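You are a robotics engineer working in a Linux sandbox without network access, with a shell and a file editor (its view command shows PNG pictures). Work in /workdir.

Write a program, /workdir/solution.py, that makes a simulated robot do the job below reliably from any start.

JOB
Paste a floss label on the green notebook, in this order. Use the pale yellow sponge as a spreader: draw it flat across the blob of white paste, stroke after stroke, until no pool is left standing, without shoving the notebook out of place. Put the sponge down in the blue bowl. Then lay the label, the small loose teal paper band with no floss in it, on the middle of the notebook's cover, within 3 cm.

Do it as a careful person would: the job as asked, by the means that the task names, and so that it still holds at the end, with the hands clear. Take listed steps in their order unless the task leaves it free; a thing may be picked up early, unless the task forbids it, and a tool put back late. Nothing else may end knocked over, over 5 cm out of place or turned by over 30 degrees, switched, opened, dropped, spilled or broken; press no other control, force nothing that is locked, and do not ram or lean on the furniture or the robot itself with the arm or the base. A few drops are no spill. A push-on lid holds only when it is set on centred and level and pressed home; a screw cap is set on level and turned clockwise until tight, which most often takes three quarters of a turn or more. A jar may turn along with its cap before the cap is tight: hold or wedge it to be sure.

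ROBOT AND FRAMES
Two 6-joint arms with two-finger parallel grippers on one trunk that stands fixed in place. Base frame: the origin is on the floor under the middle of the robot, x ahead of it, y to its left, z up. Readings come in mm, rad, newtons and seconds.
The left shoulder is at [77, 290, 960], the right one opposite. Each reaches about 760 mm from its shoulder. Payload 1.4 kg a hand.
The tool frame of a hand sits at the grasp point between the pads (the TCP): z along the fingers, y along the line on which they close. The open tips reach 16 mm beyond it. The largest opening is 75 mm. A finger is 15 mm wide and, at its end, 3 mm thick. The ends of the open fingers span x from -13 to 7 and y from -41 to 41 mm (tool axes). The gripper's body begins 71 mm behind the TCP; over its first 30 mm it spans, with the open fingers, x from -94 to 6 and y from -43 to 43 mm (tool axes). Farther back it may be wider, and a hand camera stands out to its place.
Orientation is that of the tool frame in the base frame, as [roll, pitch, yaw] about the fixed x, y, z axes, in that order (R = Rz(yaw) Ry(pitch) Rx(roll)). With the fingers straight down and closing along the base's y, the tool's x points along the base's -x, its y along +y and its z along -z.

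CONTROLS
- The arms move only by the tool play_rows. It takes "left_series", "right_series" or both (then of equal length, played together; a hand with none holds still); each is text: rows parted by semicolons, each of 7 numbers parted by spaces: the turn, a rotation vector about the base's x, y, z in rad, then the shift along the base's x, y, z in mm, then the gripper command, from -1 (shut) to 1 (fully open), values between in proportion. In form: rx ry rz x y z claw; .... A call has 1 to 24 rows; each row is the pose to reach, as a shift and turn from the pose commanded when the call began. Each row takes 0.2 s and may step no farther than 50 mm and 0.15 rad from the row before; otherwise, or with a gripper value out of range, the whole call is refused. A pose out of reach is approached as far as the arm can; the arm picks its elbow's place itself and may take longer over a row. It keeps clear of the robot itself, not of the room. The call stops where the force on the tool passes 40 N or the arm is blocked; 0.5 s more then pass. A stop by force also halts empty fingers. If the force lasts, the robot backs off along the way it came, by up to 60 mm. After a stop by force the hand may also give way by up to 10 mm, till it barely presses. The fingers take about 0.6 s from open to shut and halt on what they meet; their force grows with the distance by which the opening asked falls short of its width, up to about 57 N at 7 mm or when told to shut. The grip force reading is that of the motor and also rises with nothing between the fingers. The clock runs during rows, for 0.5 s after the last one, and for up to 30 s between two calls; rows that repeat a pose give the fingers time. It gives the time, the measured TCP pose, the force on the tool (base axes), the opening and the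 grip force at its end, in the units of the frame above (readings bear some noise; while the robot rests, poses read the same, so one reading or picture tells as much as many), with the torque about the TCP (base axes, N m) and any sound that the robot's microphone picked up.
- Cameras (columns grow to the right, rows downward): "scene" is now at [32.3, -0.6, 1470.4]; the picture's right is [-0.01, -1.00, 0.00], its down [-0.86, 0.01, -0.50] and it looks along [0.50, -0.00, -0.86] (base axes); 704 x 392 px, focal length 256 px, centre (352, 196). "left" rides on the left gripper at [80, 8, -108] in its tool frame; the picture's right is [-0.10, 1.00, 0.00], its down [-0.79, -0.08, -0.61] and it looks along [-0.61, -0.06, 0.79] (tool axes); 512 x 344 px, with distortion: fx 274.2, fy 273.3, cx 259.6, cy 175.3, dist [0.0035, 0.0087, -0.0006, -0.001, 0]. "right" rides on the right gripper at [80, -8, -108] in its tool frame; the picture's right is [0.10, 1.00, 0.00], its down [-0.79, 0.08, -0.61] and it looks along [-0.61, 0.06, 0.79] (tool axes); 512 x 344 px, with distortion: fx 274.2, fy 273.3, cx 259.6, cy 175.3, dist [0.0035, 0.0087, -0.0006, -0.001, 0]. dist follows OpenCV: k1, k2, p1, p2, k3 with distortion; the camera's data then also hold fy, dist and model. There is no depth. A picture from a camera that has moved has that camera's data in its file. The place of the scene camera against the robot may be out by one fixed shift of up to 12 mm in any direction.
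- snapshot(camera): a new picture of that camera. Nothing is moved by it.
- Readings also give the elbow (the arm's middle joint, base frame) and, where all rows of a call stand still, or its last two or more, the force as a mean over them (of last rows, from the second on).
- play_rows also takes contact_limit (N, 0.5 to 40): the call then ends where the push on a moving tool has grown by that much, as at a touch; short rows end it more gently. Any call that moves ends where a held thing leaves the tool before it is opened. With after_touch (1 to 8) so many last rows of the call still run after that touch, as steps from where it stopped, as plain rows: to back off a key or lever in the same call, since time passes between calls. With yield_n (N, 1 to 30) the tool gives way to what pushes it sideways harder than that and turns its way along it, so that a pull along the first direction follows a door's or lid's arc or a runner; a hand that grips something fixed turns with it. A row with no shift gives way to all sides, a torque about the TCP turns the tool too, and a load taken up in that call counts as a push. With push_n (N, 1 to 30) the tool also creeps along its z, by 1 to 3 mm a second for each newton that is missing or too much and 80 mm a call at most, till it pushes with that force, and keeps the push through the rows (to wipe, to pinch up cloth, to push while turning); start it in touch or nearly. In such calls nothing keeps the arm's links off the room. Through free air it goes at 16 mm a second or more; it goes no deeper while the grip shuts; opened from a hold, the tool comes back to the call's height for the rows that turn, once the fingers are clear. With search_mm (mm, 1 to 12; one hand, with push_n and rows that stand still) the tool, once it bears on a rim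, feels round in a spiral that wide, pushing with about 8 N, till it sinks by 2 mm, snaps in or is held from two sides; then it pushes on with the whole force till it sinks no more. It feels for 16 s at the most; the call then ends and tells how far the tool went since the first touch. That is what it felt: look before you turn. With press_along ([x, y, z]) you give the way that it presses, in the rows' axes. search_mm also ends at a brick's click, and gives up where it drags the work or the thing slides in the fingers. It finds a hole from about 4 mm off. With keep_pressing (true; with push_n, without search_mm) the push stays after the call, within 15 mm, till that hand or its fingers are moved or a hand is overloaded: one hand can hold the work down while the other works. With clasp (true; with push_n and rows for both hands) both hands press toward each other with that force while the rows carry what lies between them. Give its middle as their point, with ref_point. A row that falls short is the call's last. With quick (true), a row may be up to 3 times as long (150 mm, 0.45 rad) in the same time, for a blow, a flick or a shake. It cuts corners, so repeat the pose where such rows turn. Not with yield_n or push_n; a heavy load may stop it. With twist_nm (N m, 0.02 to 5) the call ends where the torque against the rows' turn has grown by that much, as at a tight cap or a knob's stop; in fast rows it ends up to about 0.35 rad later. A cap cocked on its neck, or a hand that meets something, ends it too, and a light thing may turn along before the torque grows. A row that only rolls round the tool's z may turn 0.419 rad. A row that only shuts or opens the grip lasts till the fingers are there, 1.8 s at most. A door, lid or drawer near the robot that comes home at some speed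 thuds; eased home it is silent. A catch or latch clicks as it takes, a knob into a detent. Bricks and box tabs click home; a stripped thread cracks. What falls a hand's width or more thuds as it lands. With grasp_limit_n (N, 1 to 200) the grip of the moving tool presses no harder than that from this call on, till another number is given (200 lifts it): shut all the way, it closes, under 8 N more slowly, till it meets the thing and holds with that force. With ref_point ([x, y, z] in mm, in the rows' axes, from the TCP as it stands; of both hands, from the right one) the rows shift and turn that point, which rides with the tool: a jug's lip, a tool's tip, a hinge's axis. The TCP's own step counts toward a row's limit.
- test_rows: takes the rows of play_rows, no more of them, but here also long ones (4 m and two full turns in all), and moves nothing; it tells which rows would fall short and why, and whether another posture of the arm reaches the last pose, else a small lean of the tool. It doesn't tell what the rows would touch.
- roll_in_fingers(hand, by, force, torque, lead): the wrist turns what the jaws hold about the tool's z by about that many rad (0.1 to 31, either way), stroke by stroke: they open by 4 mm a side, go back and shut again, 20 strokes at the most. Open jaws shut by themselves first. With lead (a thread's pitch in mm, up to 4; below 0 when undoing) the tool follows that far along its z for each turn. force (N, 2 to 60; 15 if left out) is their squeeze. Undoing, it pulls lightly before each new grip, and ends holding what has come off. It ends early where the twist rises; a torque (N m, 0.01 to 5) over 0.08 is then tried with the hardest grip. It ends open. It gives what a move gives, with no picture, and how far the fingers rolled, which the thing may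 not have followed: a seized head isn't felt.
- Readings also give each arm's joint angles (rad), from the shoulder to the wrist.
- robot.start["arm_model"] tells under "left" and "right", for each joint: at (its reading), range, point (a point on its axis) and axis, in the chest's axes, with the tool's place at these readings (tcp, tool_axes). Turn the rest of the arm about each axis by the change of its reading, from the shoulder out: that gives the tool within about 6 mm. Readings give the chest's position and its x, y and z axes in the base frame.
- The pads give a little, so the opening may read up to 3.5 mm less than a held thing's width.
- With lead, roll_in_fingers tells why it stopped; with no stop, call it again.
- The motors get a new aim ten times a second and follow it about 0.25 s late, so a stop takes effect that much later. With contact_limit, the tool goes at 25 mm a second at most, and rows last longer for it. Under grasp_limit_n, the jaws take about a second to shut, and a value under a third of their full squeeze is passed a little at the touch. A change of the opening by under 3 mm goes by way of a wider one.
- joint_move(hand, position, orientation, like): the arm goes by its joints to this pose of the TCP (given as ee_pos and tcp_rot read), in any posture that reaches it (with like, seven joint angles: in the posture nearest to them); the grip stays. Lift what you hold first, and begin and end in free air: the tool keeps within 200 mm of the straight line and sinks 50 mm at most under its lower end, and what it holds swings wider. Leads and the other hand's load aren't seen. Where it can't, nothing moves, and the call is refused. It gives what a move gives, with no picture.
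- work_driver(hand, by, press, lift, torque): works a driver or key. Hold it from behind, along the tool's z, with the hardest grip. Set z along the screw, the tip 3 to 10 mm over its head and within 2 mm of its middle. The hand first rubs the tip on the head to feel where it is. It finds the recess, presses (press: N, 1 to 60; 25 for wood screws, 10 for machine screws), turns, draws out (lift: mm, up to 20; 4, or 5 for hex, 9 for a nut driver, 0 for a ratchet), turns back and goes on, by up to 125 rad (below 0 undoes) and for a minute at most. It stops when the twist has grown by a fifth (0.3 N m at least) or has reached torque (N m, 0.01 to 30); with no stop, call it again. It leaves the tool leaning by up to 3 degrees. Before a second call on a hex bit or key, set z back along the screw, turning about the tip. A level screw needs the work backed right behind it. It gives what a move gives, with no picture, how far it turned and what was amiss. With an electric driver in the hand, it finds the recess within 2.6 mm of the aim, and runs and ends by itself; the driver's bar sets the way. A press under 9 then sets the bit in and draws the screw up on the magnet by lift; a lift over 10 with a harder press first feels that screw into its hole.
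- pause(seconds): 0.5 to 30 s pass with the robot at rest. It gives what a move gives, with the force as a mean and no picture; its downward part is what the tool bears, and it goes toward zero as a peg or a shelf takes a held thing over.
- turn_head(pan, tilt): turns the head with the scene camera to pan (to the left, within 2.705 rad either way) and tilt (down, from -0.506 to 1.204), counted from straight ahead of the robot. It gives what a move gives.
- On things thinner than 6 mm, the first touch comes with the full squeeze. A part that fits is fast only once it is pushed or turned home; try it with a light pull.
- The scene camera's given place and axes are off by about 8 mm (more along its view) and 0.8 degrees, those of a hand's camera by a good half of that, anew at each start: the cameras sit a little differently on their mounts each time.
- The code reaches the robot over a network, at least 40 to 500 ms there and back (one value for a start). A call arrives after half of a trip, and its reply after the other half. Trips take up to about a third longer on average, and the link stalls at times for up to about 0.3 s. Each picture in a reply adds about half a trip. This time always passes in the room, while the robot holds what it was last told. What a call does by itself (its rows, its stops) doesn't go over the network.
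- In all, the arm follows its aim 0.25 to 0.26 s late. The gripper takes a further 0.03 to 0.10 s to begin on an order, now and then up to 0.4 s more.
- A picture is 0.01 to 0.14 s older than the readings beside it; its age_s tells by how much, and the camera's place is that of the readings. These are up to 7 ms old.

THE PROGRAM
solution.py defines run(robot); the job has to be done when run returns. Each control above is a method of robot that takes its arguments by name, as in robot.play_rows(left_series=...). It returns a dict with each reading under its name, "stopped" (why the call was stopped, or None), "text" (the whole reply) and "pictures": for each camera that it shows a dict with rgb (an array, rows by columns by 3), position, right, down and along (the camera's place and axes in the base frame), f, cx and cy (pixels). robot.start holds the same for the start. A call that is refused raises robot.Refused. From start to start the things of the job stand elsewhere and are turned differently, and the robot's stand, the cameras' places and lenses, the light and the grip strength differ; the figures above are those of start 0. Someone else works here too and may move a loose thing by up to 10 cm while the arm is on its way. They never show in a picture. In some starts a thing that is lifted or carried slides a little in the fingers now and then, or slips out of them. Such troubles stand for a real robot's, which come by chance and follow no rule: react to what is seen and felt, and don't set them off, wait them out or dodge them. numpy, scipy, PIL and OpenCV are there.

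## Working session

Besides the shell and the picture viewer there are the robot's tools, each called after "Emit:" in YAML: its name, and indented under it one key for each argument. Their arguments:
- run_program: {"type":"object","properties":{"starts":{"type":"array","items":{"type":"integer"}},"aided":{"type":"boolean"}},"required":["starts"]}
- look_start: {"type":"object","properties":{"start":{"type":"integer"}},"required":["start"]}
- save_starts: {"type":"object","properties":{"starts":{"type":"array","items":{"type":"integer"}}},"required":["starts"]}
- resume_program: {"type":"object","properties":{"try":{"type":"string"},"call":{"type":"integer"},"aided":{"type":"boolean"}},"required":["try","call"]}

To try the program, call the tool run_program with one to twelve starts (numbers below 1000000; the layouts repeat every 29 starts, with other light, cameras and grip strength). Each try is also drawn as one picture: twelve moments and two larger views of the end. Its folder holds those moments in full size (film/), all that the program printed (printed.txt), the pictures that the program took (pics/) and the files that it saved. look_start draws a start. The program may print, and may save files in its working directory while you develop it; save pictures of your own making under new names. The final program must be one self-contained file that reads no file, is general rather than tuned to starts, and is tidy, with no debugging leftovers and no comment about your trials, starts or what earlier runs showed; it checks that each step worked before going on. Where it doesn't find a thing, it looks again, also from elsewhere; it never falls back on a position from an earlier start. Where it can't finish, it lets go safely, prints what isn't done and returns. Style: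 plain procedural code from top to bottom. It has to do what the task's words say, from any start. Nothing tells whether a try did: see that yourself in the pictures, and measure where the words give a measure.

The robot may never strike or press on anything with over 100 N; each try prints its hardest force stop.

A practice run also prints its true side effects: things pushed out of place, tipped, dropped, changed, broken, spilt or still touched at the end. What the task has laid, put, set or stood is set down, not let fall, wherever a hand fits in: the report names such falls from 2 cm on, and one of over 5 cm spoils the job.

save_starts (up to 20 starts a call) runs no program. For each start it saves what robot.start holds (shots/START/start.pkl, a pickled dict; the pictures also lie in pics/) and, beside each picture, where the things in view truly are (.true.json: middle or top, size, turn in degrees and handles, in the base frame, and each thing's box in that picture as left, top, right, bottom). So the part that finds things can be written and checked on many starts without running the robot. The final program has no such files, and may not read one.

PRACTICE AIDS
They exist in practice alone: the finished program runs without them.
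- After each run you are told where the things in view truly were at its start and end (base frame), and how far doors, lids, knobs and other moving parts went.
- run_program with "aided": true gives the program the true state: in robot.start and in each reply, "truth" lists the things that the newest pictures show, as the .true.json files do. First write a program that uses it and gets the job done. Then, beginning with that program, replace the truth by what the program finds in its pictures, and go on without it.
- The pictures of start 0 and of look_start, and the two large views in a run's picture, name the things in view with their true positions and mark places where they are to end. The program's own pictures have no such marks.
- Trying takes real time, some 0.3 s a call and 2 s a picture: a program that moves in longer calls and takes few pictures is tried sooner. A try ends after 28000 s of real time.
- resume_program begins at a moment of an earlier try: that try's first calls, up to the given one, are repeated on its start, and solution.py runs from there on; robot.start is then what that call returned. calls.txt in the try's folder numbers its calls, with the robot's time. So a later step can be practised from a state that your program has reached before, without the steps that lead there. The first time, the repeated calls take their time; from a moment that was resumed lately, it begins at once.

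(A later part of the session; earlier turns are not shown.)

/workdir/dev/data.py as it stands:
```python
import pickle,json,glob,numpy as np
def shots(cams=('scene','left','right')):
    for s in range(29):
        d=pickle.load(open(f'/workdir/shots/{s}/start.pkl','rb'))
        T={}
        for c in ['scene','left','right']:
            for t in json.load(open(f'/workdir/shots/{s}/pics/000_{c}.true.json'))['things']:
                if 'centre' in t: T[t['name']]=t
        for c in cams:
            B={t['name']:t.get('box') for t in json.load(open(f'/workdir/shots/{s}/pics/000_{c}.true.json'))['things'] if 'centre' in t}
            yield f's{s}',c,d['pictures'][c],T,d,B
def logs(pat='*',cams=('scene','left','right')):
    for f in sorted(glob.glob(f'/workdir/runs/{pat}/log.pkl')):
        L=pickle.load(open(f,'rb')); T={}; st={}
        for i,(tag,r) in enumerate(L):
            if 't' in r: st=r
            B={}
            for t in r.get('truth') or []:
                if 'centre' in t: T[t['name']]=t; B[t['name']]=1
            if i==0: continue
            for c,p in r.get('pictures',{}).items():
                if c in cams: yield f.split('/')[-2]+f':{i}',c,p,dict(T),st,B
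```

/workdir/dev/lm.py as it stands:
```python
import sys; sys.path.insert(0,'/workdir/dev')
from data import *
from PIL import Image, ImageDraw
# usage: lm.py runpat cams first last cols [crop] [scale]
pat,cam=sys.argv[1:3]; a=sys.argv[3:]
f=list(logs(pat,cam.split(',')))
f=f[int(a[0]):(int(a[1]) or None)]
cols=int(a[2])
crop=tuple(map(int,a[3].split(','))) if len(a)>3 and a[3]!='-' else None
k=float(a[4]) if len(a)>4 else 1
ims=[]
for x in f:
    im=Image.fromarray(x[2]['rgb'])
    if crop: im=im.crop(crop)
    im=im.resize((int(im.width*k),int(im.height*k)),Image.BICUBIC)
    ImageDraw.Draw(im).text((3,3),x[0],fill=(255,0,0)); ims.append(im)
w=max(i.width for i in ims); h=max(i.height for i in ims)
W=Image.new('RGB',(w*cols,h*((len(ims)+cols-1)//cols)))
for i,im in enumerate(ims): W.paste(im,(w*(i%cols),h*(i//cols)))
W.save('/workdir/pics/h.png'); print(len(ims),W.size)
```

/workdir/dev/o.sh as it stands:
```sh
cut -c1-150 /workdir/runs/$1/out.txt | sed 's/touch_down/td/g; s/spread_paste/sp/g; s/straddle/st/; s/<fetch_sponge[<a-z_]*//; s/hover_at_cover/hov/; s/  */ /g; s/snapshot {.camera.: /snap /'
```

Emit:
run_program:
  starts: [2,3,5,6,7,11,14,17]
  aided: true

```text
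start 2: the program ran to its end; ended at 236 s after 169 calls; force stops 0; side effects: none; picture: runs/012_start2/film.png
truly, at the start (base frame, mm): dabbing sponge middle [412.0, -122.0, 774.0]; empty skein band middle [419.0, 325.0, 763.0], turned 45.0 degrees; pattern notebook middle [540.0, 50.0, 766.0], turned 0.0 degrees; water bowl middle [588.0, -386.0, 788.0], turned -98.0 degrees; floss cone middle [715.0, -320.0, 824.0], turned -90.0 degrees; practice hoop middle [740.0, -148.0, 765.0], turned -70.0 degrees
truly, at the end (base frame, mm): dabbing sponge middle [594.0, -384.0, 779.0]; water bowl top [588.0, -385.0, 765.0], turned -98.0 degrees; empty skein band middle [544.0, 49.0, 776.0], turned -49.0 degrees; pattern notebook middle [540.0, 50.0, 766.0], turned 0.0 degrees; water bowl middle [588.0, -385.0, 788.0], turned -98.0 degrees
truly, parts that move: winder chuck turns from 0 (shut) to 360 (open) degrees: 0 at the start, 0 to 0 on the way, 0 at the end; winder crank turns from 0 (shut) to 360 (open) degrees: 0 at the start, 0 to 0 on the way, 0 at the end; practice hoop screw turns from -360 (shut) to 0 (open) degrees: 0 at the start, 0 to 0 on the way, 0 at the end
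Trying to put the sponge in the bowl: lost sight of the bowl
Done: the label lies 5 mm from the middle of the cover.

start 3: the program ran to its end; ended at 154 s after 126 calls; force stops 0; side effects: none; picture: runs/012_start3/film.png
truly, at the start (base frame, mm): dabbing sponge middle [465.0, -183.0, 774.0]; water bowl top [494.0, -438.0, 765.0], turned -54.0 degrees; empty skein band middle [503.0, 347.0, 763.0], turned 106.0 degrees; pattern notebook middle [481.0, -8.0, 766.0], turned 175.0 degrees; water bowl middle [494.0, -438.0, 788.0], turned -54.0 degrees; winder crank middle [634.0, -580.0, 823.0], turned to 0.0 degrees (shut 0.0, open 360.0)
truly, at the end (base frame, mm): dabbing sponge middle [496.0, -437.0, 779.0]; water bowl top [494.0, -438.0, 765.0], turned -54.0 degrees; empty skein band middle [476.0, -16.0, 776.0], turned 121.0 degrees; pattern notebook middle [481.0, -8.0, 766.0], turned 175.0 degrees; water bowl middle [494.0, -438.0, 788.0], turned -54.0 degrees; winder crank middle [634.0, -580.0, 823.0], turned to 0.0 degrees (shut 0.0, open 360.0)
truly, parts that move: winder crank turns from 0 (shut) to 360 (open) degrees: 0 at the start, 0 to 0 on the way, 0 at the end; winder chuck turns from 0 (shut) to 360 (open) degrees: 0 at the start, 0 to 0 on the way, 0 at the end; practice hoop screw turns from -360 (shut) to 0 (open) degrees: 0 at the start, 0 to 0 on the way, 0 at the end; hoop thumb screw turns from -360 (shut) to 360 (open) degrees: -0 at the start, -0 to -0 on the way, -0 at the end
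Done: the label lies 9 mm from the middle of the cover.

start 5: the program ran to its end; ended at 158 s after 121 calls; force stops 0; side effects: none; picture: runs/012_start5/film.png
truly, at the start (base frame, mm): dabbing sponge middle [380.0, -185.0, 774.0]; water bowl top [446.0, -373.0, 765.0], turned -50.0 degrees; empty skein band middle [381.0, 227.0, 763.0], turned 103.0 degrees; pattern notebook middle [471.0, 3.0, 766.0], turned 172.0 degrees; water bowl middle [446.0, -373.0, 788.0], turned -50.0 degrees; floss cone middle [665.0, -370.0, 824.0], turned -90.0 degrees; practice hoop middle [690.0, -198.0, 765.0], turned -70.0 degrees
truly, at the end (base frame, mm): dabbing sponge middle [452.0, -373.0, 779.0]; water bowl top [446.0, -373.0, 765.0], turned -50.0 degrees; empty skein band middle [467.0, 1.0, 776.0], turned 126.0 degrees; pattern notebook middle [471.0, 3.0, 766.0], turned 172.0 degrees; water bowl middle [446.0, -373.0, 788.0], turned -50.0 degrees; winder crank middle [634.0, -580.0, 823.0], turned to 0.0 degrees (shut 0.0, open 360.0)
truly, parts that move: winder crank turns from 0 (shut) to 360 (open) degrees: 0 at the start, 0 to 0 on the way, 0 at the end; winder chuck turns from 0 (shut) to 360 (open) degrees: 0 at the start, 0 to 0 on the way, 0 at the end; practice hoop screw turns from -360 (shut) to 0 (open) degrees: 0 at the start, 0 to 0 on the way, 0 at the end
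Done: the label lies 3 mm from the middle of the cover.

start 6: the program ran to its end; ended at 316 s after 222 calls; force stops 0; side effects: empty skein band was let fall 4 cm into its place; picture: runs/012_start6/film.png
truly, at the start (base frame, mm): dabbing sponge middle [498.0, -110.0, 774.0]; water bowl top [449.0, -322.0, 765.0], turned -107.0 degrees; empty skein band middle [400.0, 214.0, 763.0], turned 21.0 degrees; pattern notebook middle [540.0, 45.0, 766.0], turned 2.0 degrees; water bowl middle [449.0, -322.0, 788.0], turned -107.0 degrees
truly, at the end (base frame, mm): dabbing sponge middle [455.0, -321.0, 779.0]; water bowl top [449.0, -322.0, 765.0], turned -107.0 degrees; empty skein band middle [618.0, -10.0, 776.0], turned -37.0 degrees; pattern notebook middle [556.0, 33.0, 766.0], turned 1.0 degrees; water bowl middle [449.0, -322.0, 788.0], turned -107.0 degrees
truly, parts that move: winder chuck turns from 0 (shut) to 360 (open) degrees: 0 at the start, 0 to 0 on the way, 0 at the end; practice hoop screw turns from -360 (shut) to 0 (open) degrees: 0 at the start, 0 to 0 on the way, 0 at the end; winder crank turns from 0 (shut) to 360 (open) degrees: 0 at the start, 0 to 0 on the way, 0 at the end; hoop thumb screw turns from -360 (shut) to 360 (open) degrees: -0 at the start, -0 to -0 on the way, -0 at the end
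Trying to lay the label on the cover: the label slipped out of the fingers
Trying to lay the label on the cover: the label is out of reach
Trying to lay the label on the cover: the label is out of reach
Trying to lay the label on the cover: the notebook's place stays unsure
Trying to lay the label on the cover: the label is out of reach
Not done: lay the label on the cover

start 7: the program ran to its end; ended at 223 s after 173 calls; force stops 0; side effects: none; picture: runs/012_start7/film.png
truly, at the start (base frame, mm): dabbing sponge middle [414.0, -132.0, 774.0]; water bowl top [467.0, -386.0, 765.0], turned 32.0 degrees; empty skein band middle [406.0, 193.0, 763.0], turned 41.0 degrees; pattern notebook middle [440.0, 50.0, 766.0], turned 0.0 degrees; water bowl middle [467.0, -386.0, 788.0], turned 32.0 degrees; winder crank middle [584.0, -530.0, 823.0], turned to 0.0 degrees (shut 0.0, open 360.0); winder chuck middle [615.0, -430.0, 806.0], turned to 0.0 degrees (shut 0.0, open 360.0); floss cone middle [615.0, -320.0, 824.0], turned -90.0 degrees
truly, at the end (base frame, mm): dabbing sponge middle [472.0, -384.0, 779.0]; water bowl top [467.0, -386.0, 765.0], turned 32.0 degrees; empty skein band middle [421.0, 67.0, 776.0], turned -14.0 degrees; pattern notebook middle [422.0, 67.0, 766.0], turned 0.0 degrees; water bowl middle [467.0, -386.0, 788.0], turned 32.0 degrees; winder crank middle [584.0, -530.0, 823.0], turned to 0.0 degrees (shut 0.0, open 360.0); winder chuck middle [615.0, -430.0, 806.0], turned to 0.0 degrees (shut 0.0, open 360.0); floss cone middle [615.0, -320.0, 824.0], turned -90.0 degrees
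truly, parts that move: winder crank turns from 0 (shut) to 360 (open) degrees: 0 at the start, 0 to 0 on the way, 0 at the end; winder chuck turns from 0 (shut) to 360 (open) degrees: 0 at the start, 0 to 0 on the way, 0 at the end; hoop thumb screw turns from -360 (shut) to 360 (open) degrees: -0 at the start, -0 to -0 on the way, -0 at the end; practice hoop screw turns from -360 (shut) to 0 (open) degrees: 0 at the start, 0 to 0 on the way, 0 at the end
Trying to lay the label on the cover: the fingers did not close on the label
Trying to lay the label on the cover: the label slipped out of the fingers
Done: the label lies 1 mm from the middle of the cover.

start 11: the program ran to its end; ended at 171 s after 119 calls; force stops 0; side effects: none; picture: runs/012_start11/film.png
truly, at the start (base frame, mm): dabbing sponge middle [317.0, -200.0, 774.0]; water bowl top [407.0, -394.0, 765.0], turned 141.0 degrees; empty skein band middle [299.0, 224.0, 763.0], turned -141.0 degrees; pattern notebook middle [440.0, 50.0, 766.0], turned 0.0 degrees; water bowl middle [407.0, -394.0, 788.0], turned 141.0 degrees; floss cone middle [615.0, -320.0, 824.0], turned -90.0 degrees; winder chuck middle [615.0, -430.0, 806.0], turned to 0.0 degrees (shut 0.0, open 360.0); practice hoop middle [640.0, -148.0, 765.0], turned -70.0 degrees; winder crank middle [584.0, -530.0, 823.0], turned to 0.0 degrees (shut 0.0, open 360.0); empty spool middle [715.0, -350.0, 780.0], turned -90.0 degrees; empty spool middle [730.0, -305.0, 780.0], turned -90.0 degrees
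truly, at the end (base frame, mm): dabbing sponge middle [409.0, -396.0, 779.0]; water bowl top [407.0, -394.0, 765.0], turned 141.0 degrees; empty skein band middle [443.0, 51.0, 776.0], turned 124.0 degrees; pattern notebook middle [440.0, 50.0, 766.0], turned 0.0 degrees; water bowl middle [407.0, -394.0, 788.0], turned 141.0 degrees; winder crank middle [584.0, -530.0, 823.0], turned to 0.0 degrees (shut 0.0, open 360.0); winder chuck middle [615.0, -430.0, 806.0], turned to 0.0 degrees (shut 0.0, open 360.0)
truly, parts that move: winder chuck turns from 0 (shut) to 360 (open) degrees: 0 at the start, 0 to 0 on the way, 0 at the end; winder crank turns from 0 (shut) to 360 (open) degrees: 0 at the start, 0 to 0 on the way, 0 at the end; hoop thumb screw turns from -360 (shut) to 360 (open) degrees: -0 at the start, -0 to -0 on the way, -0 at the end; practice hoop screw turns from -360 (shut) to 0 (open) degrees: 0 at the start, 0 to 0 on the way, 0 at the end
Done: the label lies 3 mm from the middle of the cover.

start 14: the program ran to its end; ended at 214 s after 164 calls; force stops 0; side effects: none; picture: runs/012_start14/film.png
truly, at the start (base frame, mm): dabbing sponge middle [520.0, -177.0, 774.0]; water bowl top [510.0, -393.0, 765.0], turned -49.0 degrees; empty skein band middle [583.0, 138.0, 763.0], turned -160.0 degrees; pattern notebook middle [540.0, 0.0, 766.0], turned 0.0 degrees; water bowl middle [510.0, -393.0, 788.0], turned -49.0 degrees
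truly, at the end (base frame, mm): dabbing sponge middle [505.0, -396.0, 779.0]; water bowl top [510.0, -393.0, 765.0], turned -49.0 degrees; empty skein band middle [537.0, 3.0, 776.0], turned 131.0 degrees; pattern notebook middle [540.0, 0.0, 766.0], turned 0.0 degrees; water bowl middle [510.0, -393.0, 788.0], turned -49.0 degrees
truly, parts that move: winder chuck turns from 0 (shut) to 360 (open) degrees: 0 at the start, 0 to 0 on the way, 0 at the end; winder crank turns from 0 (shut) to 360 (open) degrees: 0 at the start, 0 to 0 on the way, 0 at the end; practice hoop screw turns from -360 (shut) to 0 (open) degrees: 0 at the start, 0 to 0 on the way, 0 at the end; hoop thumb screw turns from -360 (shut) to 360 (open) degrees: -0 at the start, -0 to -0 on the way, -0 at the end
Trying to spread the paste: lost sight of the notebook
Done: the label lies 3 mm from the middle of the cover.

start 17: the program ran to its end; ended at 152 s after 118 calls; force stops 0; side effects: none; picture: runs/012_start17/film.png
truly, at the start (base frame, mm): dabbing sponge middle [423.0, -129.0, 774.0]; empty skein band middle [395.0, 211.0, 763.0], turned -19.0 degrees; pattern notebook middle [540.0, 50.0, 766.0], turned 0.0 degrees; water bowl middle [511.0, -332.0, 788.0], turned 74.0 degrees
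truly, at the end (base frame, mm): dabbing sponge middle [413.0, -146.0, 785.0]; water bowl top [511.0, -332.0, 765.0], turned 74.0 degrees; empty skein band middle [395.0, 211.0, 763.0], turned -19.0 degrees; pattern notebook middle [540.0, 50.0, 766.0], turned 0.0 degrees; water bowl middle [511.0, -332.0, 788.0], turned 74.0 degrees
truly, parts that move: winder chuck turns from 0 (shut) to 360 (open) degrees: 0 at the start, 0 to 0 on the way, 0 at the end; practice hoop screw turns from -360 (shut) to 0 (open) degrees: 0 at the start, 0 to 0 on the way, 0 at the end
Trying to spread the paste: the right hand felt nothing under it
Trying to spread the paste: lost sight of the sponge
Trying to spread the paste: lost sight of the sponge
Trying to spread the paste: lost sight of the sponge
Trying to spread the paste: lost sight of the sponge
Not done: spread the paste; put the sponge in the bowl; lay the label on the cover
```

```bash
cd /workdir; sh dev/o.sh 012_start17 | grep -v 'go<park\|turn_head' | sed -n '1,78p'; python dev/lm.py 012_start17 left,right 0 12 4 - 0.7
```

```text
 4 snap 'scene'} look<survey<sp
 find notebook [552.9 41.8 760.9 269.6 -0.4 -0.9] m [0.99] true [540.0, 50.0, 766.0] 0.0
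 find sponge [ 430.6 -142.1 761. 152.1 0.1 -0.2] m [0.99] true [423.0, -129.0, 774.0] None
 find bowl [ 519.8 -352. 762.5 30.3 -0.1 -0. ] m [0.99] true [511.0, -332.0, 788.0] 74.0
 grip_attitude [332.1 30.1]
 5 t13 r go<st<pick_up [ 373.6 -117. 857.5] [-27. -30. -0.] Fz -0.7 g 75.0 0.1 
 6 snap 'right'} look<st<pick_up
 locate_camera []
 find sponge [ 413.8 -105.6 769.5 150.7 1.9 -1.2] m [0.99] true [423.0, -129.0, 774.0] None
 grip_attitude [330.7 30.1]
 7 t15 r go<st<pick_up [366. -77.2 867. ] [-30. -30. 0.] Fz 0.2 g 75.0 0.0 
 8 snap 'right'} look<st<pick_up
 locate_camera []
 find sponge [406.3 -99.4 770.4 151. 3.5 0.7] m [0.98] true [423.0, -129.0, 774.0] None
 grip_attitude [331. 30.1]
 9 t16 r go<st<pick_up [380.1 -80. 824.6] [-30. -31. 1.] Fz 1.2 g 75.0 0.0 
 10 snap 'right'} look<st<pick_up
 find sponge [ 405.5 -103.7 768.4 151. 4.4 0.1] m [0.98] true [423.0, -129.0, 774.0] None
 11 t18 r go<td<st [397.6 -98.4 782.7] [-29. -30. 0.] Fz 2.7 g 75.0 0.0 
 12 t19 r nudge<td<st<pick_up [ 399. -101.2 776.5] [-29. -30. -0.] Fz 1.7 g 75.0 0.1 
 13 t20 r nudge<td<st<pick_up [ 399.9 -102.7 770.8] [-29. -30. -1.] Fz 0.8 g 75.0 0.0 
 14 t21 r nudge<td<st<pick_up [ 399.6 -102.4 767.3] [-29. -30. -1.] Fz 3.4 g 74.9 0.0 
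 15 t22 r nudge<td<st<pick_up [ 400.1 -102.8 767. ] [-28. -30. -1.] Fz 5.5 g 74.8 0.0 
 16 t23 r nudge<td<st<pick_up [ 400.4 -102.9 766.5] [-28. -30. -1.] Fz 9.7 g 74.7 0.0 
 17 snap 'right'} look<st<pick_up
 find sponge [ 406.5 -109.3 765.2 151.5 4.8 -1.2] m [0.97, 0.05] true [423.0, -129.0, 774.0] None
 18 t25 r nudge<pick_up [ 401.6 -102.4 767.2] [-28. -30. -1.] Fz 6.3 g 75.0 0.1 
 19 t26 r nudge<pick_up [ 404. -100.7 768.6] [-28. -30. -1.] Fz 1.8 g 75.1 0.0 
 20 t27 r nudge<pick_up [ 403.9 -101.2 769.7] [-28. -30. -1.] Fz -0.2 g 75.1 0.0 
 21 t28 r nudge<pick_up [ 402.7 -101.7 770.1] [-28. -30. -1.] Fz -0.5 g 75.1 0.0 
 22 t29 r nudge<pick_up [ 401.1 -103.5 770.3] [-28. -30. -2.] Fz -2.0 g 75.1 0.2 
 23 t30 r nudge<pick_up [ 400.8 -105. 773.4] [-28. -30. -2.] Fz -4.6 g 75.1 0.0 
 24 t31 r nudge<pick_up [ 400.6 -104.7 778.2] [-28. -30. -2.] Fz -1.6 g 75.1 0.0 
 25 t35 r set_gap<pick_up [ 402.5 -103.3 782. ] [-28. -30. -1.] Fz 0.0 g 26.6 3.6 
 26 t36 r set_gap<pick_up [ 402.6 -103.3 782.1] [-28. -30. -1.] Fz 0.0 g 26.6 3.0 
 27 t37 r go<rise<pick_up [ 402.3 -103.4 820.1] [-29. -30. 0.] Fz -1.8 g 26.6 2.9 
 28 t39 r go<hov<sp [595.7 -11.4 832.2] [ 28. -33. 0.] Fz -1.1 g 23.1 3.1 
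 29 t40 r go<hov<sp [587.1 -16.7 809.7] [ 28. -30. 0.] Fz -0.5 g 23.1 2.6 
 30 t41 r go<hov<sp [591.9 -16.6 810.3] [ 28. -31. -0.] Fz -2.0 g 23.1 3.4 
 31 snap 'right'} look<hov<sp
 find notebook [541.1 57.2 777.4 88.9 3.8 -1.7] m [0.87] true [540.0, 50.0, 766.0] 0.0
 32 t43 r go<hov<sp [586.2 -5. 839.3] [ 29. -32. -0.] Fz -1.4 g 23.1 3.5 
 33 snap 'right'} look<hov<sp
 find notebook [535.4 62.9 780.5 87.5 2.1 -2. ] m [0.91] true [540.0, 50.0, 766.0] 0.0
 find_pool [535.9 60.5 792.5]
 find sponge [609.5 5.8 811. 24.8 0.7 -5.3] m [0.85, 0.02] true [606.0, -7.0, 821.0] None
 sponge_offset [ 25.6 -2.1 -28.2]
 34 t46 r go<td<sp [533.9 10.9 840. ] [ 33. -30. -0.] Fz -0.8 g 23.1 3.6 
 35 t46 r go<td<sp [531.8 7.1 833. ] [ 33. -29. -0.] Fz 0.8 g 23.1 3.2 
 36 t47 r nudge<td<sp [536.4 10. 838. ] [ 33. -30. -0.] Fz -0.9 g 23.1 3.9 
 37 t48 r nudge<td<sp [537.3 9.9 832.1] [ 33. -30. -0.] Fz -0.1 g 23.1 3.4 
 38 t49 r nudge<td<sp [539.5 10.9 828.7] [ 33. -30. -0.] Fz 0.2 g 23.1 3.3 
 39 t50 r nudge<td<sp [541.6 12.9 827.6] [ 33. -31. -0.] Fz 2.1 g 23.1 3.5 
 40 t51 r nudge<td<sp [539.9 11.8 819.4] [ 33. -31. -0.] Fz 2.2 g 23.1 3.3 
 41 t52 r nudge<td<sp [539.7 10.9 814.7] [ 33. -31. -0.] Fz 1.7 g 23.1 3.5 
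 42 t53 r nudge<td<sp [540.3 10.8 810.4] [ 33. -31. -0.] Fz 1.5 g 23.1 3.4 
 43 t54 r nudge<td<sp [540.6 10.7 806.2] [ 33. -31. -0.] Fz 2.0 g 23.1 3.2 
 44 t55 r nudge<td<sp [541. 11.6 803.5] [ 33. -31. -0.] Fz 2.5 g 23.1 3.6 
 45 t56 r nudge<td<sp [541.5 12.5 801.4] [ 33. -31. -0.] Fz 2.7 g 23.0 4.3 
 46 t57 r nudge<td<sp [542.6 12.6 797.9] [ 33. -32. 0.] Fz 4.4 g 23.0 4.5 
 47 t58 r nudge<td<sp [542.8 12.9 795.3] [ 33. -32. 0.] Fz 4.7 g 23.1 4.5 
 48 t59 r go<rise<withdraw [540. 11.2 799.5] [ 33. -32. -0.] Fz -1.1 g 23.0 4.0 
 49 t60 r go<rise<withdraw [536.1 7.6 804.9] [ 33. -30. -0.] Fz -1.0 g 22.8 3.7 
 50 t61 r go<rise<withdraw [538.8 10. 807.4] [ 33. -31. 0.] Fz -1.7 g 22.8 3.3 
 51 t63 r go<withdraw [ 405.2 -100.9 814.6] [-27. -31. -0.] Fz -2.0 g 22.8 3.6 
 52 t64 r go<withdraw [ 398.5 -106.6 807. ] [-27. -30. -1.] Fz -0.7 g 22.8 3.3 
 53 t65 r go<td<set_down [400.7 -99.9 802. ] [-29. -30. 1.] Fz 1.1 g 22.8 2.9 
 54 t66 r go<td<set_down [392.6 -99.8 792.6] [-28. -30. 0.] Fz 2.0 g 22.8 3.5 
 55 t67 r nudge<td<set_down<withdraw [ 394.4 -100.9 786.7] [-28. -29. 0.] Fz 1.6 g 22.8 3.1 
 56 t68 r nudge<td<set_down<withdraw [ 397.3 -102.3 782.4] [-28. -29. 0.] Fz 5.0 g 22.8 3.9 
 57 t69 r nudge<td<set_down<withdraw [ 399.1 -101.8 780.4] [-27. -29. 0.] Fz 4.8 g 22.8 4.0 
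 58 t70 r nudge<td<set_down<withdraw [ 400.2 -101.9 777.4] [-27. -29. 1.] Fz 5.6 g 22.9 3.5 
 59 t71 r nudge<td<set_down<withdraw [ 400.7 -101.6 774.9] [-27. -29. 1.] Fz 8.3 g 22.9 4.4 
 60 t72 r nudge<td<set_down<withdraw [ 401.4 -101.5 772.7] [-27. -29. 1.] Fz 9.1 g 23.0 4.9 
 61 t73 r nudge<td<set_down<withdraw [ 402.4 -102. 770.5] [-27. -30. 1.] Fz 11.2 g 23.0 5.3 
 62 t74 r nudge<td<set_down<withdraw [ 403.4 -101.8 768.9] [-27. -30. 2.] Fz 14.1 g 23.1 6.0 
 63 t75 r nudge<td<set_down<withdraw [ 404.3 -101.9 767.9] [-27. -30. 2.] Fz 15.1 g 23.7 6.3 
 64 t76 r nudge<set_down<withdraw [ 403. -103. 769.9] [-27. -30. 2.] Fz 10.4 g 23.4 5.1 
12 (1432, 720)
```

View /workdir/pics/h.png

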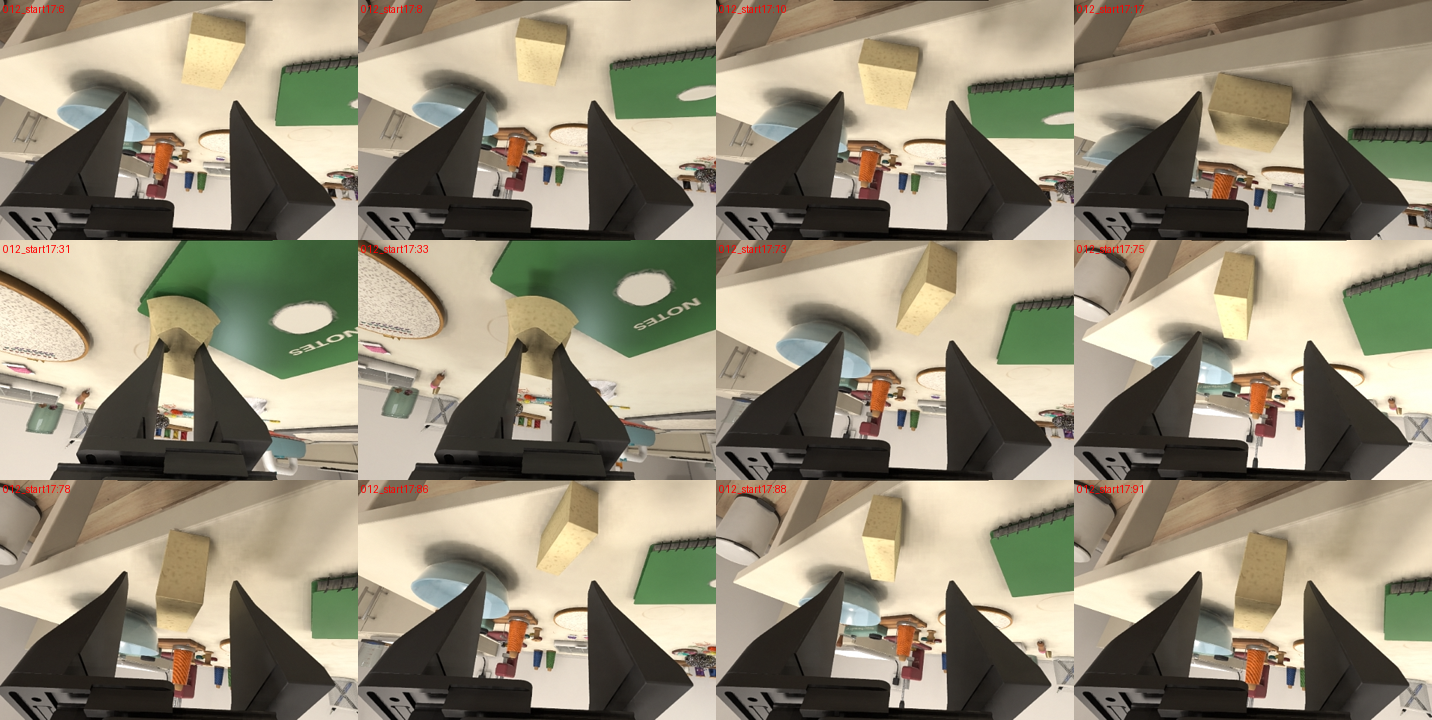

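```bash
cd /workdir; for s in 2 3 5 6 7 11 14; do echo "== $s"; sh dev/o.sh 012_start$s | grep 'locate_camera\|sponge_offset\|set_gap<pick' | cut -c1-100 | sed 's/set_gap<pick_up[<a-z_]*//' | awk '!/ t[0-9]+ /|| (++n%2==0)' | tr '\n' ';'; echo; done; sh dev/o.sh 012_start6 | grep -v 'go<park\|turn_head\|snap' | awk '/find label/{f=1} f' | head -90 | cut -c1-125
```

```text
== 2
 locate_camera [[0.9, 1.8, -2.4]]; 21 t34 r  [ 408.1 -124.2 778.7] [ 60. -35. 1.] Fz 0.6 g 35.1 3.8 ; sponge_offset [ 3.4 0.4 -13.5]; locate_camera [[0.9, 1.8, -2.4], [0.4, 2.5, -1.6]];100 t145 r  [ 407. -128.9 775. ] [ 62. -35. 1.] Fz -0.6 g 37.8 3.0 ; sponge_offset [ 3.1 2.1 -10.1]; locate_camera [[7.8, -5.6, 6.9]];144 t202 l  [424.1 327.2 763.3] [ 65. -24. 0.] Fz 1.7 g 12.0 5.7 ;
== 3
 locate_camera [[-4.9, -2.0, 6.4]]; 25 t34 r  [ 453.6 -176.3 770.1] [-52. -20. -2.] Fz -0.6 g 37.8 3.1 ; sponge_offset [ 9.7 0.1 -14.8]; sponge_offset [ 12.3 1.2 -15.3]; locate_camera [[0.7, -4.7, 6.3]];101 t125 l  [500.2 348.7 760.7] [-51. -17. -1.] Fz 3.0 g 11.5 19.7 ;
== 5
 locate_camera [[0.4, -2.9, -3.9]]; 24 t35 r  [ 373.2 -189.2 773.7] [ 50. -19. 0.] Fz -0.4 g 37.6 2.9 ; sponge_offset [ 6.5 -1.8 -13.2]; sponge_offset [ 7.3 0.6 -14.2]; locate_camera [[-5.5, -0.6, -2.5]]; 98 t129 l  [383.1 226.3 761. ] [-59. -17. -0.] Fz 0.9 g 12.2 6.2 ;
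== 6
 locate_camera []; 23 t33 r  [ 496. -101.2 775.1] [ 10. -25. -0.] Fz -0.5 g 38.0 3.4 ; sponge_offset [ 6.2 0.3 -10. ]; sponge_offset [ 3. 0. -12.]; locate_camera [[1.5, -1.2, -0.3]]; 91 t122 l  [400. 222.7 754.9] [ 39. -19. 0.] Fz 0.3 g 11.7 7.9 ; locate_camera [[1.5, -1.2, -0.3], [1.9, -1.0, -1.5]]; locate_camera [[1.5, -1.2, -0.3], [1.9, -1.0, -1.5], [1.7, -1.1, -0.4]]; locate_camera [[1.5, -1.2, -0.3], [1.9, -1.0, -1.5], [1.7, -1.1, -0.4], [1.3, -1.9, -1.0]];177 t250 l  [614.4 -6.8 764.5] [-18. -36. -0.] Fz 0.5 g 6.3 7.3 ; locate_camera [[1.5, -1.2, -0.3], [1.9, -1.0, -1.5], [1.7, -1.1, -0.4], [1.3, -1.9, -1.0], [2.7, -1;
== 7
 locate_camera [[0.4, -1.8, -2.5]]; 23 t33 r  [ 411.9 -132.9 774.4] [ 83. -19. 1.] Fz 0.3 g 38.0 3.8 ; sponge_offset [ 3. -0.1 -10.4]; sponge_offset [ 3.1 -1.6 -11. ]; locate_camera [[-0.3, 0.2, 2.0]];112 t141 l  [395.4 193.9 769.3] [ 36. -18. -1.] Fz 1.7 g 0.0 11.9 ; locate_camera [[-0.3, 0.2, 2.0], [0.1, 0.2, 2.1]];130 t167 l  [407. 195.2 760.7] [ 35. -17. 0.] Fz 0.9 g 11.7 9.2 ; locate_camera [[-0.3, 0.2, 2.0], [0.1, 0.2, 2.1], [-0.1, 0.8, 2.4]];152 t198 l  [429.2 160.6 774. ] [ 6. -18. 0.] Fz 4.4 g 11.8 7.4 ;
== 11
 locate_camera [[2.4, -1.8, 5.7]]; 22 t34 r  [ 309. -207.1 768.9] [ 35. -19. 0.] Fz 0.8 g 37.5 3.2 ; sponge_offset [ 6.1 3.6 -14.7]; sponge_offset [ 6. 0.7 -14.8]; locate_camera [[-5.0, -0.4, 6.4]]; 98 t142 l  [306.3 216.2 762.1] [ 59. -17. -1.] Fz 2.0 g 12.2 5.0 ;
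== 14
 locate_camera [[-5.7, -2.5, 6.6]]; 24 t36 r  [ 509.8 -185. 764.3] [ 37. -26. 0.] Fz -2.3 g 35.6 3.1 ; locate_camera [[-5.7, -2.5, 6.6], [-5.9, -2.8, 7.0]]; 69 t94 r  [ 508.4 -183.2 763. ] [ 36. -25. 1.] Fz 0.2 g 34.6 3.5 ; sponge_offset [ 11.9 -0.6 -14.7]; sponge_offset [ 12.8 0.8 -15.4]; locate_camera [[-3.2, 0.5, -1.8]];138 t182 l  [588. 144.2 758. ] [ 38. -27. 0.] Fz 0.8 g 11.3 16.8 ;
 find label [395.2 205.6 759.7 221.5 -0. -0. ] m [0.82] true [400.0, 214.0, 763.0] 21.0
 grip_attitude [401.5 19.2]
 80 t108 l go<st<pick_up [365.4 177.9 866.7] [ 41. -19. -1.] Fz 2.2 g 43.7 0.0 
 locate_camera [[1.5, -1.2, -0.3]]
 find label [393.2 230.2 753.3 219. -0.7 0.7] m [0.94] true [400.0, 214.0, 763.0] 21.0
 grip_attitude [399. 19.2]
 82 t110 l go<st<pick_up [383.6 221.4 787.6] [ 39. -20. 0.] Fz 1.9 g 43.7 0.1 
 find label [399.8 225.7 748. 40.5 0. 0.3] m [0.92] true [400.0, 214.0, 763.0] 21.0
 84 t112 l go<td<st [389.5 221.8 760.8] [ 39. -19. 0.] Fz 1.3 g 43.7 0.2 
 85 t113 l nudge<td<st<pick_up [392.9 223.7 755.8] [ 39. -19. 0.] Fz 0.5 g 43.7 0.0 
 86 t114 l nudge<td<st<pick_up [393.3 223.2 755.3] [ 39. -19. 1.] Fz 6.2 g 44.0 0.7 
 87 t115 l nudge<td<st<pick_up [393.2 223.2 755.4] [ 38. -19. 1.] Fz 9.6 g 44.0 1.0 
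 find label [397.2 220. 754.5 40.6 -0.6 0.7] m [0.91] true [400.0, 214.0, 763.0] 21.0
 89 t117 l nudge<pick_up<lay_label [393.2 223.2 755.4] [ 38. -18. 1.] Fz 2.5 g 44.1 0.4 
 90 t120 l set_gap<pick_up<lay_label [400.1 222.6 755. ] [ 39. -19. 0.] Fz -0.1 g 11.7 8.3 
 91 t122 l set_gap<pick_up<lay_label [400. 222.7 754.9] [ 39. -19. 0.] Fz 0.3 g 11.7 7.9 
 92 t123 l go<rise<pick_up [397.7 223.9 792.8] [ 39. -18. 1.] Fz -3.1 g 11.7 8.1 
 93 t126 l go<hov<lay_label [536.9 36.9 807.3] [-28. -18. -0.] Fz 1.2 g 11.7 8.1 
 find notebook [497.7 85.6 757.5 91.3 5.8 5.7] m [0.95] true [540.0, 45.0, 766.0] 2.0
 95 t128 l go<hov<lay_label [500. 79.9 802.6] [-27. -19. -0.] Fz -1.7 g 11.7 7.6 
 find notebook [610. -8.3 752.5 180.7 1.3 1.1] m [0.6, 0.67, 0.15] true [540.0, 45.0, 766.0] 2.0
 97 t131 l go<hov<lay_label [601.6 0.5 807.1] [-29. -34. -0.] Fz 1.2 g 0.0 20.0 stopped in row 6 (left hand): the held thing 
 98 t132 l go<rise<park [592.3 6.1 825.8] [-29. -30. -0.] Fz -2.3 g 0.0 20.3 
 99 t133 l go<rise<park [609.7 -3.7 881.5] [-29. -38. 0.] Fz 1.7 g 0.0 19.2 
100 t134 l go<rise<park [601. 1.4 856.4] [-29. -35. 0.] Fz -0.5 g 0.0 19.3 
 find notebook [535.5 34.1 757.9 91. -0. -0.5] m [0.97] true [540.0, 45.0, 766.0] 2.0
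 find label [598.9 -10.3 760.2 161.5 0. -0.2] m [0.88] true [594.0, 2.0, 776.0] -37.0
 find label [591.2 -10.2 769.9 161.5 0. -0.2] m [0.88] true [594.0, 2.0, 776.0] -37.0
 grip_attitude [341.5 31. ]
105 t149 l go<st<pick_up [530. 10.7 869.3] [-19. -31. 0.] Fz -1.8 g 43.7 0.1 
 locate_camera [[1.5, -1.2, -0.3], [1.9, -1.0, -1.5]]
 find label [587.6 19.5 764.9 161. 0.2 0.5] m [0.94] true [594.0, 2.0, 776.0] -37.0
 grip_attitude [341. 26.]
107 t151 l go<st<pick_up [570.2 23.7 798.6] [-19. -26. 0.] Fz 0.0 g 43.7 0.0 
 find label [595.3 15.7 754.7 162.3 1. 1.6] m [0.91] true [594.0, 2.0, 776.0] -37.0
109 t153 l go<td<st [584.4 18.4 766. ] [-19. -26. 0.] Fz 0.9 g 43.7 0.1 
110 t154 l nudge<td<st<pick_up [577.5 23.9 737.8] [-19. -23. 1.] Fz -0.7 g 43.7 0.1 
111 t155 l nudge<td<st<pick_up [584. 20.5 745.8] [-19. -25. 1.] Fz -2.3 g 43.7 0.1 
112 t156 l nudge<td<st<pick_up [589.4 17.9 750. ] [-19. -26. 0.] Fz -1.7 g 43.7 0.0 
 find label [559.2 30.3 747.5 161.6 0.1 -0.3] m [0.64] true [594.0, 2.0, 776.0] -37.0
114 t158 l go<rise<st [586.3 19. 791.1] [-19. -29. -0.] Fz -0.6 g 43.7 0.2 
115 t159 l go<rise<st [582.6 20.3 818.4] [-19. -29. -0.] Fz 7.5 g 43.7 0.2 
116 t160 l go<rise<st [562.2 29.5 799.4] [-20. -23. 1.] Fz 16.2 g 43.6 0.0 
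 grip_attitude [341.6 19.2]
117 t161 l go<st<pick_up [542.3 39.7 771.7] [-19. -17. 1.] Fz 15.4 g 43.9 0.6 
118 t162 l go<st<pick_up [540. 41. 768.3] [-18. -18. 1.] Fz 12.7 g 43.9 0.9 
119 t163 l go<st<pick_up [554.9 28.7 767.6] [-18. -21. -1.] Fz 7.4 g 43.8 0.1 
 find label [635.6 -16. 747.3 162. 0.3 0.8] m [0.9] true [612.0, -12.0, 776.0] -38.0
121 t165 l go<rise<st [520. 38.4 811.4] [-18. -20. -1.] Fz -1.8 g 43.8 0.1 
122 t166 l go<rise<st [523.2 36. 849.2] [-18. -21. -1.] Fz -2.0 g 43.8 0.1 
123 t171 l go<rise<park [522.5 36.5 856. ] [-18. -21. 0.] Fz -2.4 g 43.8 0.0 
 find notebook [551.4 20.9 758.2 90.4 -0. -0.4] m [0.97] true [556.0, 32.0, 766.0] 1.0
 find label [617.6 -24.6 760. 162.9 -0. -0. ] m [0.89] true [611.0, -12.0, 776.0] -38.0
 find label [609.3 -24.3 770.2 162.9 -0. -0. ] m [0.89] true [611.0, -12.0, 776.0] -38.0
 grip_attitude [342.9 36. ]
127 t184 l go<st<pick_up [537.6 -1.1 864. ] [-18. -35. 0.] Fz -0.6 g 43.8 0.0 
 locate_camera [[1.5, -1.2, -0.3], [1.9, -1.0, -1.5], [1.7, -1.1, -0.4]]
 find label [603.9 5.6 762.8 161.9 0.2 1. ] m [0.91] true [611.0, -12.0, 776.0] -38.0
 grip_attitude [341.9 31. ]
129 t187 l go<st<pick_up [588.6 7. 799.2] [-18. -32. 0.] Fz 0.2 g 43.8 0.0 
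130 t188 l go<st<pick_up [585.1 11.1 792.4] [-18. -31. -0.] Fz 1.6 g 43.8 0.1 
 find label [623.3 -3.7 755.2 162.5 0.9 1.6] m [0.91] true [611.0, -12.0, 776.0] -38.0
 grip_attitude [342.5 36. ]
132 t189 l go<st<pick_up [599.2 3.1 783.9] [-18. -36. -1.] Fz 0.3 g 43.8 0.2 
 find label [631.8 -7.6 751.2 162.1 0.9 1.1] m [0.92] true [611.0, -12.0, 776.0] -38.0
134 t191 l go<td<st [612.3 -2. 750. ] [-18. -34. 0.] Fz 2.1 g 43.8 0.0 
135 t192 l go<td<st [622.8 -4.8 761.4] [-18. -36. 0.] Fz -1.4 g 43.8 0.0 
136 t193 l nudge<td<st<pick_up [619.8 -2.7 750. ] [-18. -35. 1.] Fz -1.8 g 43.8 0.0 
137 t194 l nudge<td<st<pick_up [642.4 -14. 783.9] [-17. -41. -1.] Fz 3.1 g 43.8 0.1 
138 t195 l nudge<td<st<pick_up [640.7 -12.6 773.7] [-17. -42. -1.] Fz 0.8 g 43.8 0.0 
139 t196 l nudge<td<st<pick_up [654.1 -20.3 816.3] [-15. -48. -3.] Fz 6.9 g 43.7 0.1 
140 t197 l nudge<td<st<pick_up [654.9 -18.1 820.6] [-15. -51. -3.] Fz 7.5 g 43.7 0.0 
141 t198 l go<rise<st [609.3 10.3 781.9] [-17. -38. 3.] Fz -0.7 g 43.8 0.2 
142 t200 l go<rise<st [650.1 -16.5 827.6] [-15. -49. 0.] Fz -1.4 g 43.8 0.0 
143 t201 l go<rise<st [657.5 -19.8 852.8] [-15. -52. 0.] Fz -1.0 g 43.8 0.0 
144 t205 l go<rise<park [657.8 -20. 852.8] [-15. -52. 0.] Fz -2.6 g 43.8 0.1 
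 find notebook [549.8 22.1 758. 90.8 0.2 -0.6] m [0.98] true [554.0, 33.0, 766.0] 1.0
 find label [616.9 -23.4 759.9 165.1 -0. 0. ] m [0.95] true [610.0, -11.0, 776.0] -37.0
 find label [608.7 -23.1 770. 165.1 -0. 0.1] m [0.95] true [610.0, -11.0, 776.0] -37.0
 grip_attitude [345.1 36. ]
149 t220 l go<st<pick_up [538.1 -4.8 862.7] [-16. -35. 0.] Fz -0.9 g 43.8 0.1 
 locate_camera [[1.5, -1.2, -0.3], [1.9, -1.0, -1.5], [1.7, -1.1, -0.4], [1.3, -1.9, -1.0]]
 find label [604.1 6. 762.7 160.8 0.2 1.2] m [0.92] true [610.0, -11.0, 776.0] -37.0
 grip_attitude [340.8 31. ]
151 t222 l go<st<pick_up [586.4 10. 797.4] [-19. -32. 0.] Fz 1.3 g 43.8 0.0 
 find label [620.8 -1.6 755.8 162.3 0.9 1.4] m [0.92] true [610.0, -11.0, 776.0] -37.0
 grip_attitude [342.3 36. ]
153 t224 l go<st<pick_up [598.5 3.6 788.9] [-18. -36. -1.] Fz 2.5 g 43.8 0.1 
 find label [628.5 -5. 751.8 163.1 0.5 1.2] m [0.9] true [610.0, -11.0, 776.0] -37.0
155 t225 l go<td<st [612.5 -0.8 747.9] [-18. -34. 0.] Fz -1.7 g 43.8 0.1 
```

```bash
cd /workdir; python dev/lm.py 012_start6 left 3 15 4 - 0.7; python - <<'E'
import pickle,numpy as np
L=pickle.load(open('runs/012_start6/log.pkl','rb'))
for i in [93,95,97,105,107,109,110,111,112,114,115,116,117,118,119]:
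    r=L[i][1]
    print(i,r['left_joint angles'],r['left_wrist_force'],r['stopped'])
print(L[97][1]['text'][:400])
print(L[0][1]['arm_model']['left']['range'])
E
```

```text
12 (1432, 720)
93 [0.503, 1.145, 0.0, 0.677, 1.004, 1.566, 0.005] [7.1, -2.5, 1.2] None
95 [0.463, 0.827, 0.0, 1.299, 0.679, 1.567, -0.003] [2.8, -2.1, -1.7] None
97 [0.503, 1.176, 0.0, 0.693, 0.672, 1.564, 0.002] [6.7, -3.4, 1.2] stopped in row 6 (left hand): the held thing left the tool; the commanded pose is now the measured one
105 [0.576, 0.829, 0.0, 1.075, 0.714, 1.705, 0.213] [-9.9, 6.8, -1.8] None
107 [0.508, 1.15, 0.0, 0.728, 0.81, 1.655, 0.162] [-3.9, 0.8, 0.0] None
109 [0.504, 1.358, 0.0, 0.442, 0.901, 1.649, 0.154] [-7.7, 4.3, 0.9] None
110 [0.501, 1.45, 0.0, 0.353, 0.946, 1.649, 0.152] [-1.3, -0.2, -0.7] None
111 [0.501, 1.449, 0.0, 0.333, 0.939, 1.649, 0.152] [5.7, -3.4, -2.3] None
112 [0.501, 1.454, 0.0, 0.311, 0.932, 1.649, 0.152] [3.3, -2.7, -1.7] None
114 [0.501, 1.19, 0.0, 0.695, 0.754, 1.642, 0.148] [1.3, -0.9, -0.6] None
115 [0.501, 1.164, 0.0, 0.634, 0.85, 1.644, 0.148] [-7.0, 4.6, 7.5] None
116 [0.504, 1.203, 0.0, 0.607, 0.941, 1.642, 0.148] [-12.8, 8.0, 16.2] None
117 [0.504, 1.236, 0.0, 0.637, 0.977, 1.641, 0.164] [-7.2, 4.5, 15.4] None
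118 [0.503, 1.206, 0.0, 0.71, 0.929, 1.642, 0.176] [-15.1, 7.6, 12.7] None
119 [0.503, 1.21, 0.0, 0.716, 0.846, 1.625, 0.18] [-11.7, 6.3, 7.4] None
t: 131.2
left_ee_pos: [598.1, 2.6, 823.7]
left_tcp_rot: [-3.135, 0.6, 2.641]
left_wrist_force: [6.7, -3.4, 1.2]
left_ft_torque: [-0.01, -0.04, -0.01]
left_finger_gap: 0.0
left_gripper_force: 20.0
left_joint angles: [0.503, 1.176, 0.0, 0.693, 0.672, 1.564, 0.002]
left_elbow: [291.4, 172.5, 1057.7]
right_ee_pos: [252.2, -481.7, 1014.7]
right_tcp_rot: [3.138, 0.003, 2.642]
right_wrist_force: [-0.8, 0
[[-2.58309, 3.01942], [-1.53589, 2.05949], [0.0, 0.0], [0.03491, 3.05433], [-1.53589, 1.53589], [0.03491, 3.10669], [-2.05949, 2.05949]]
```

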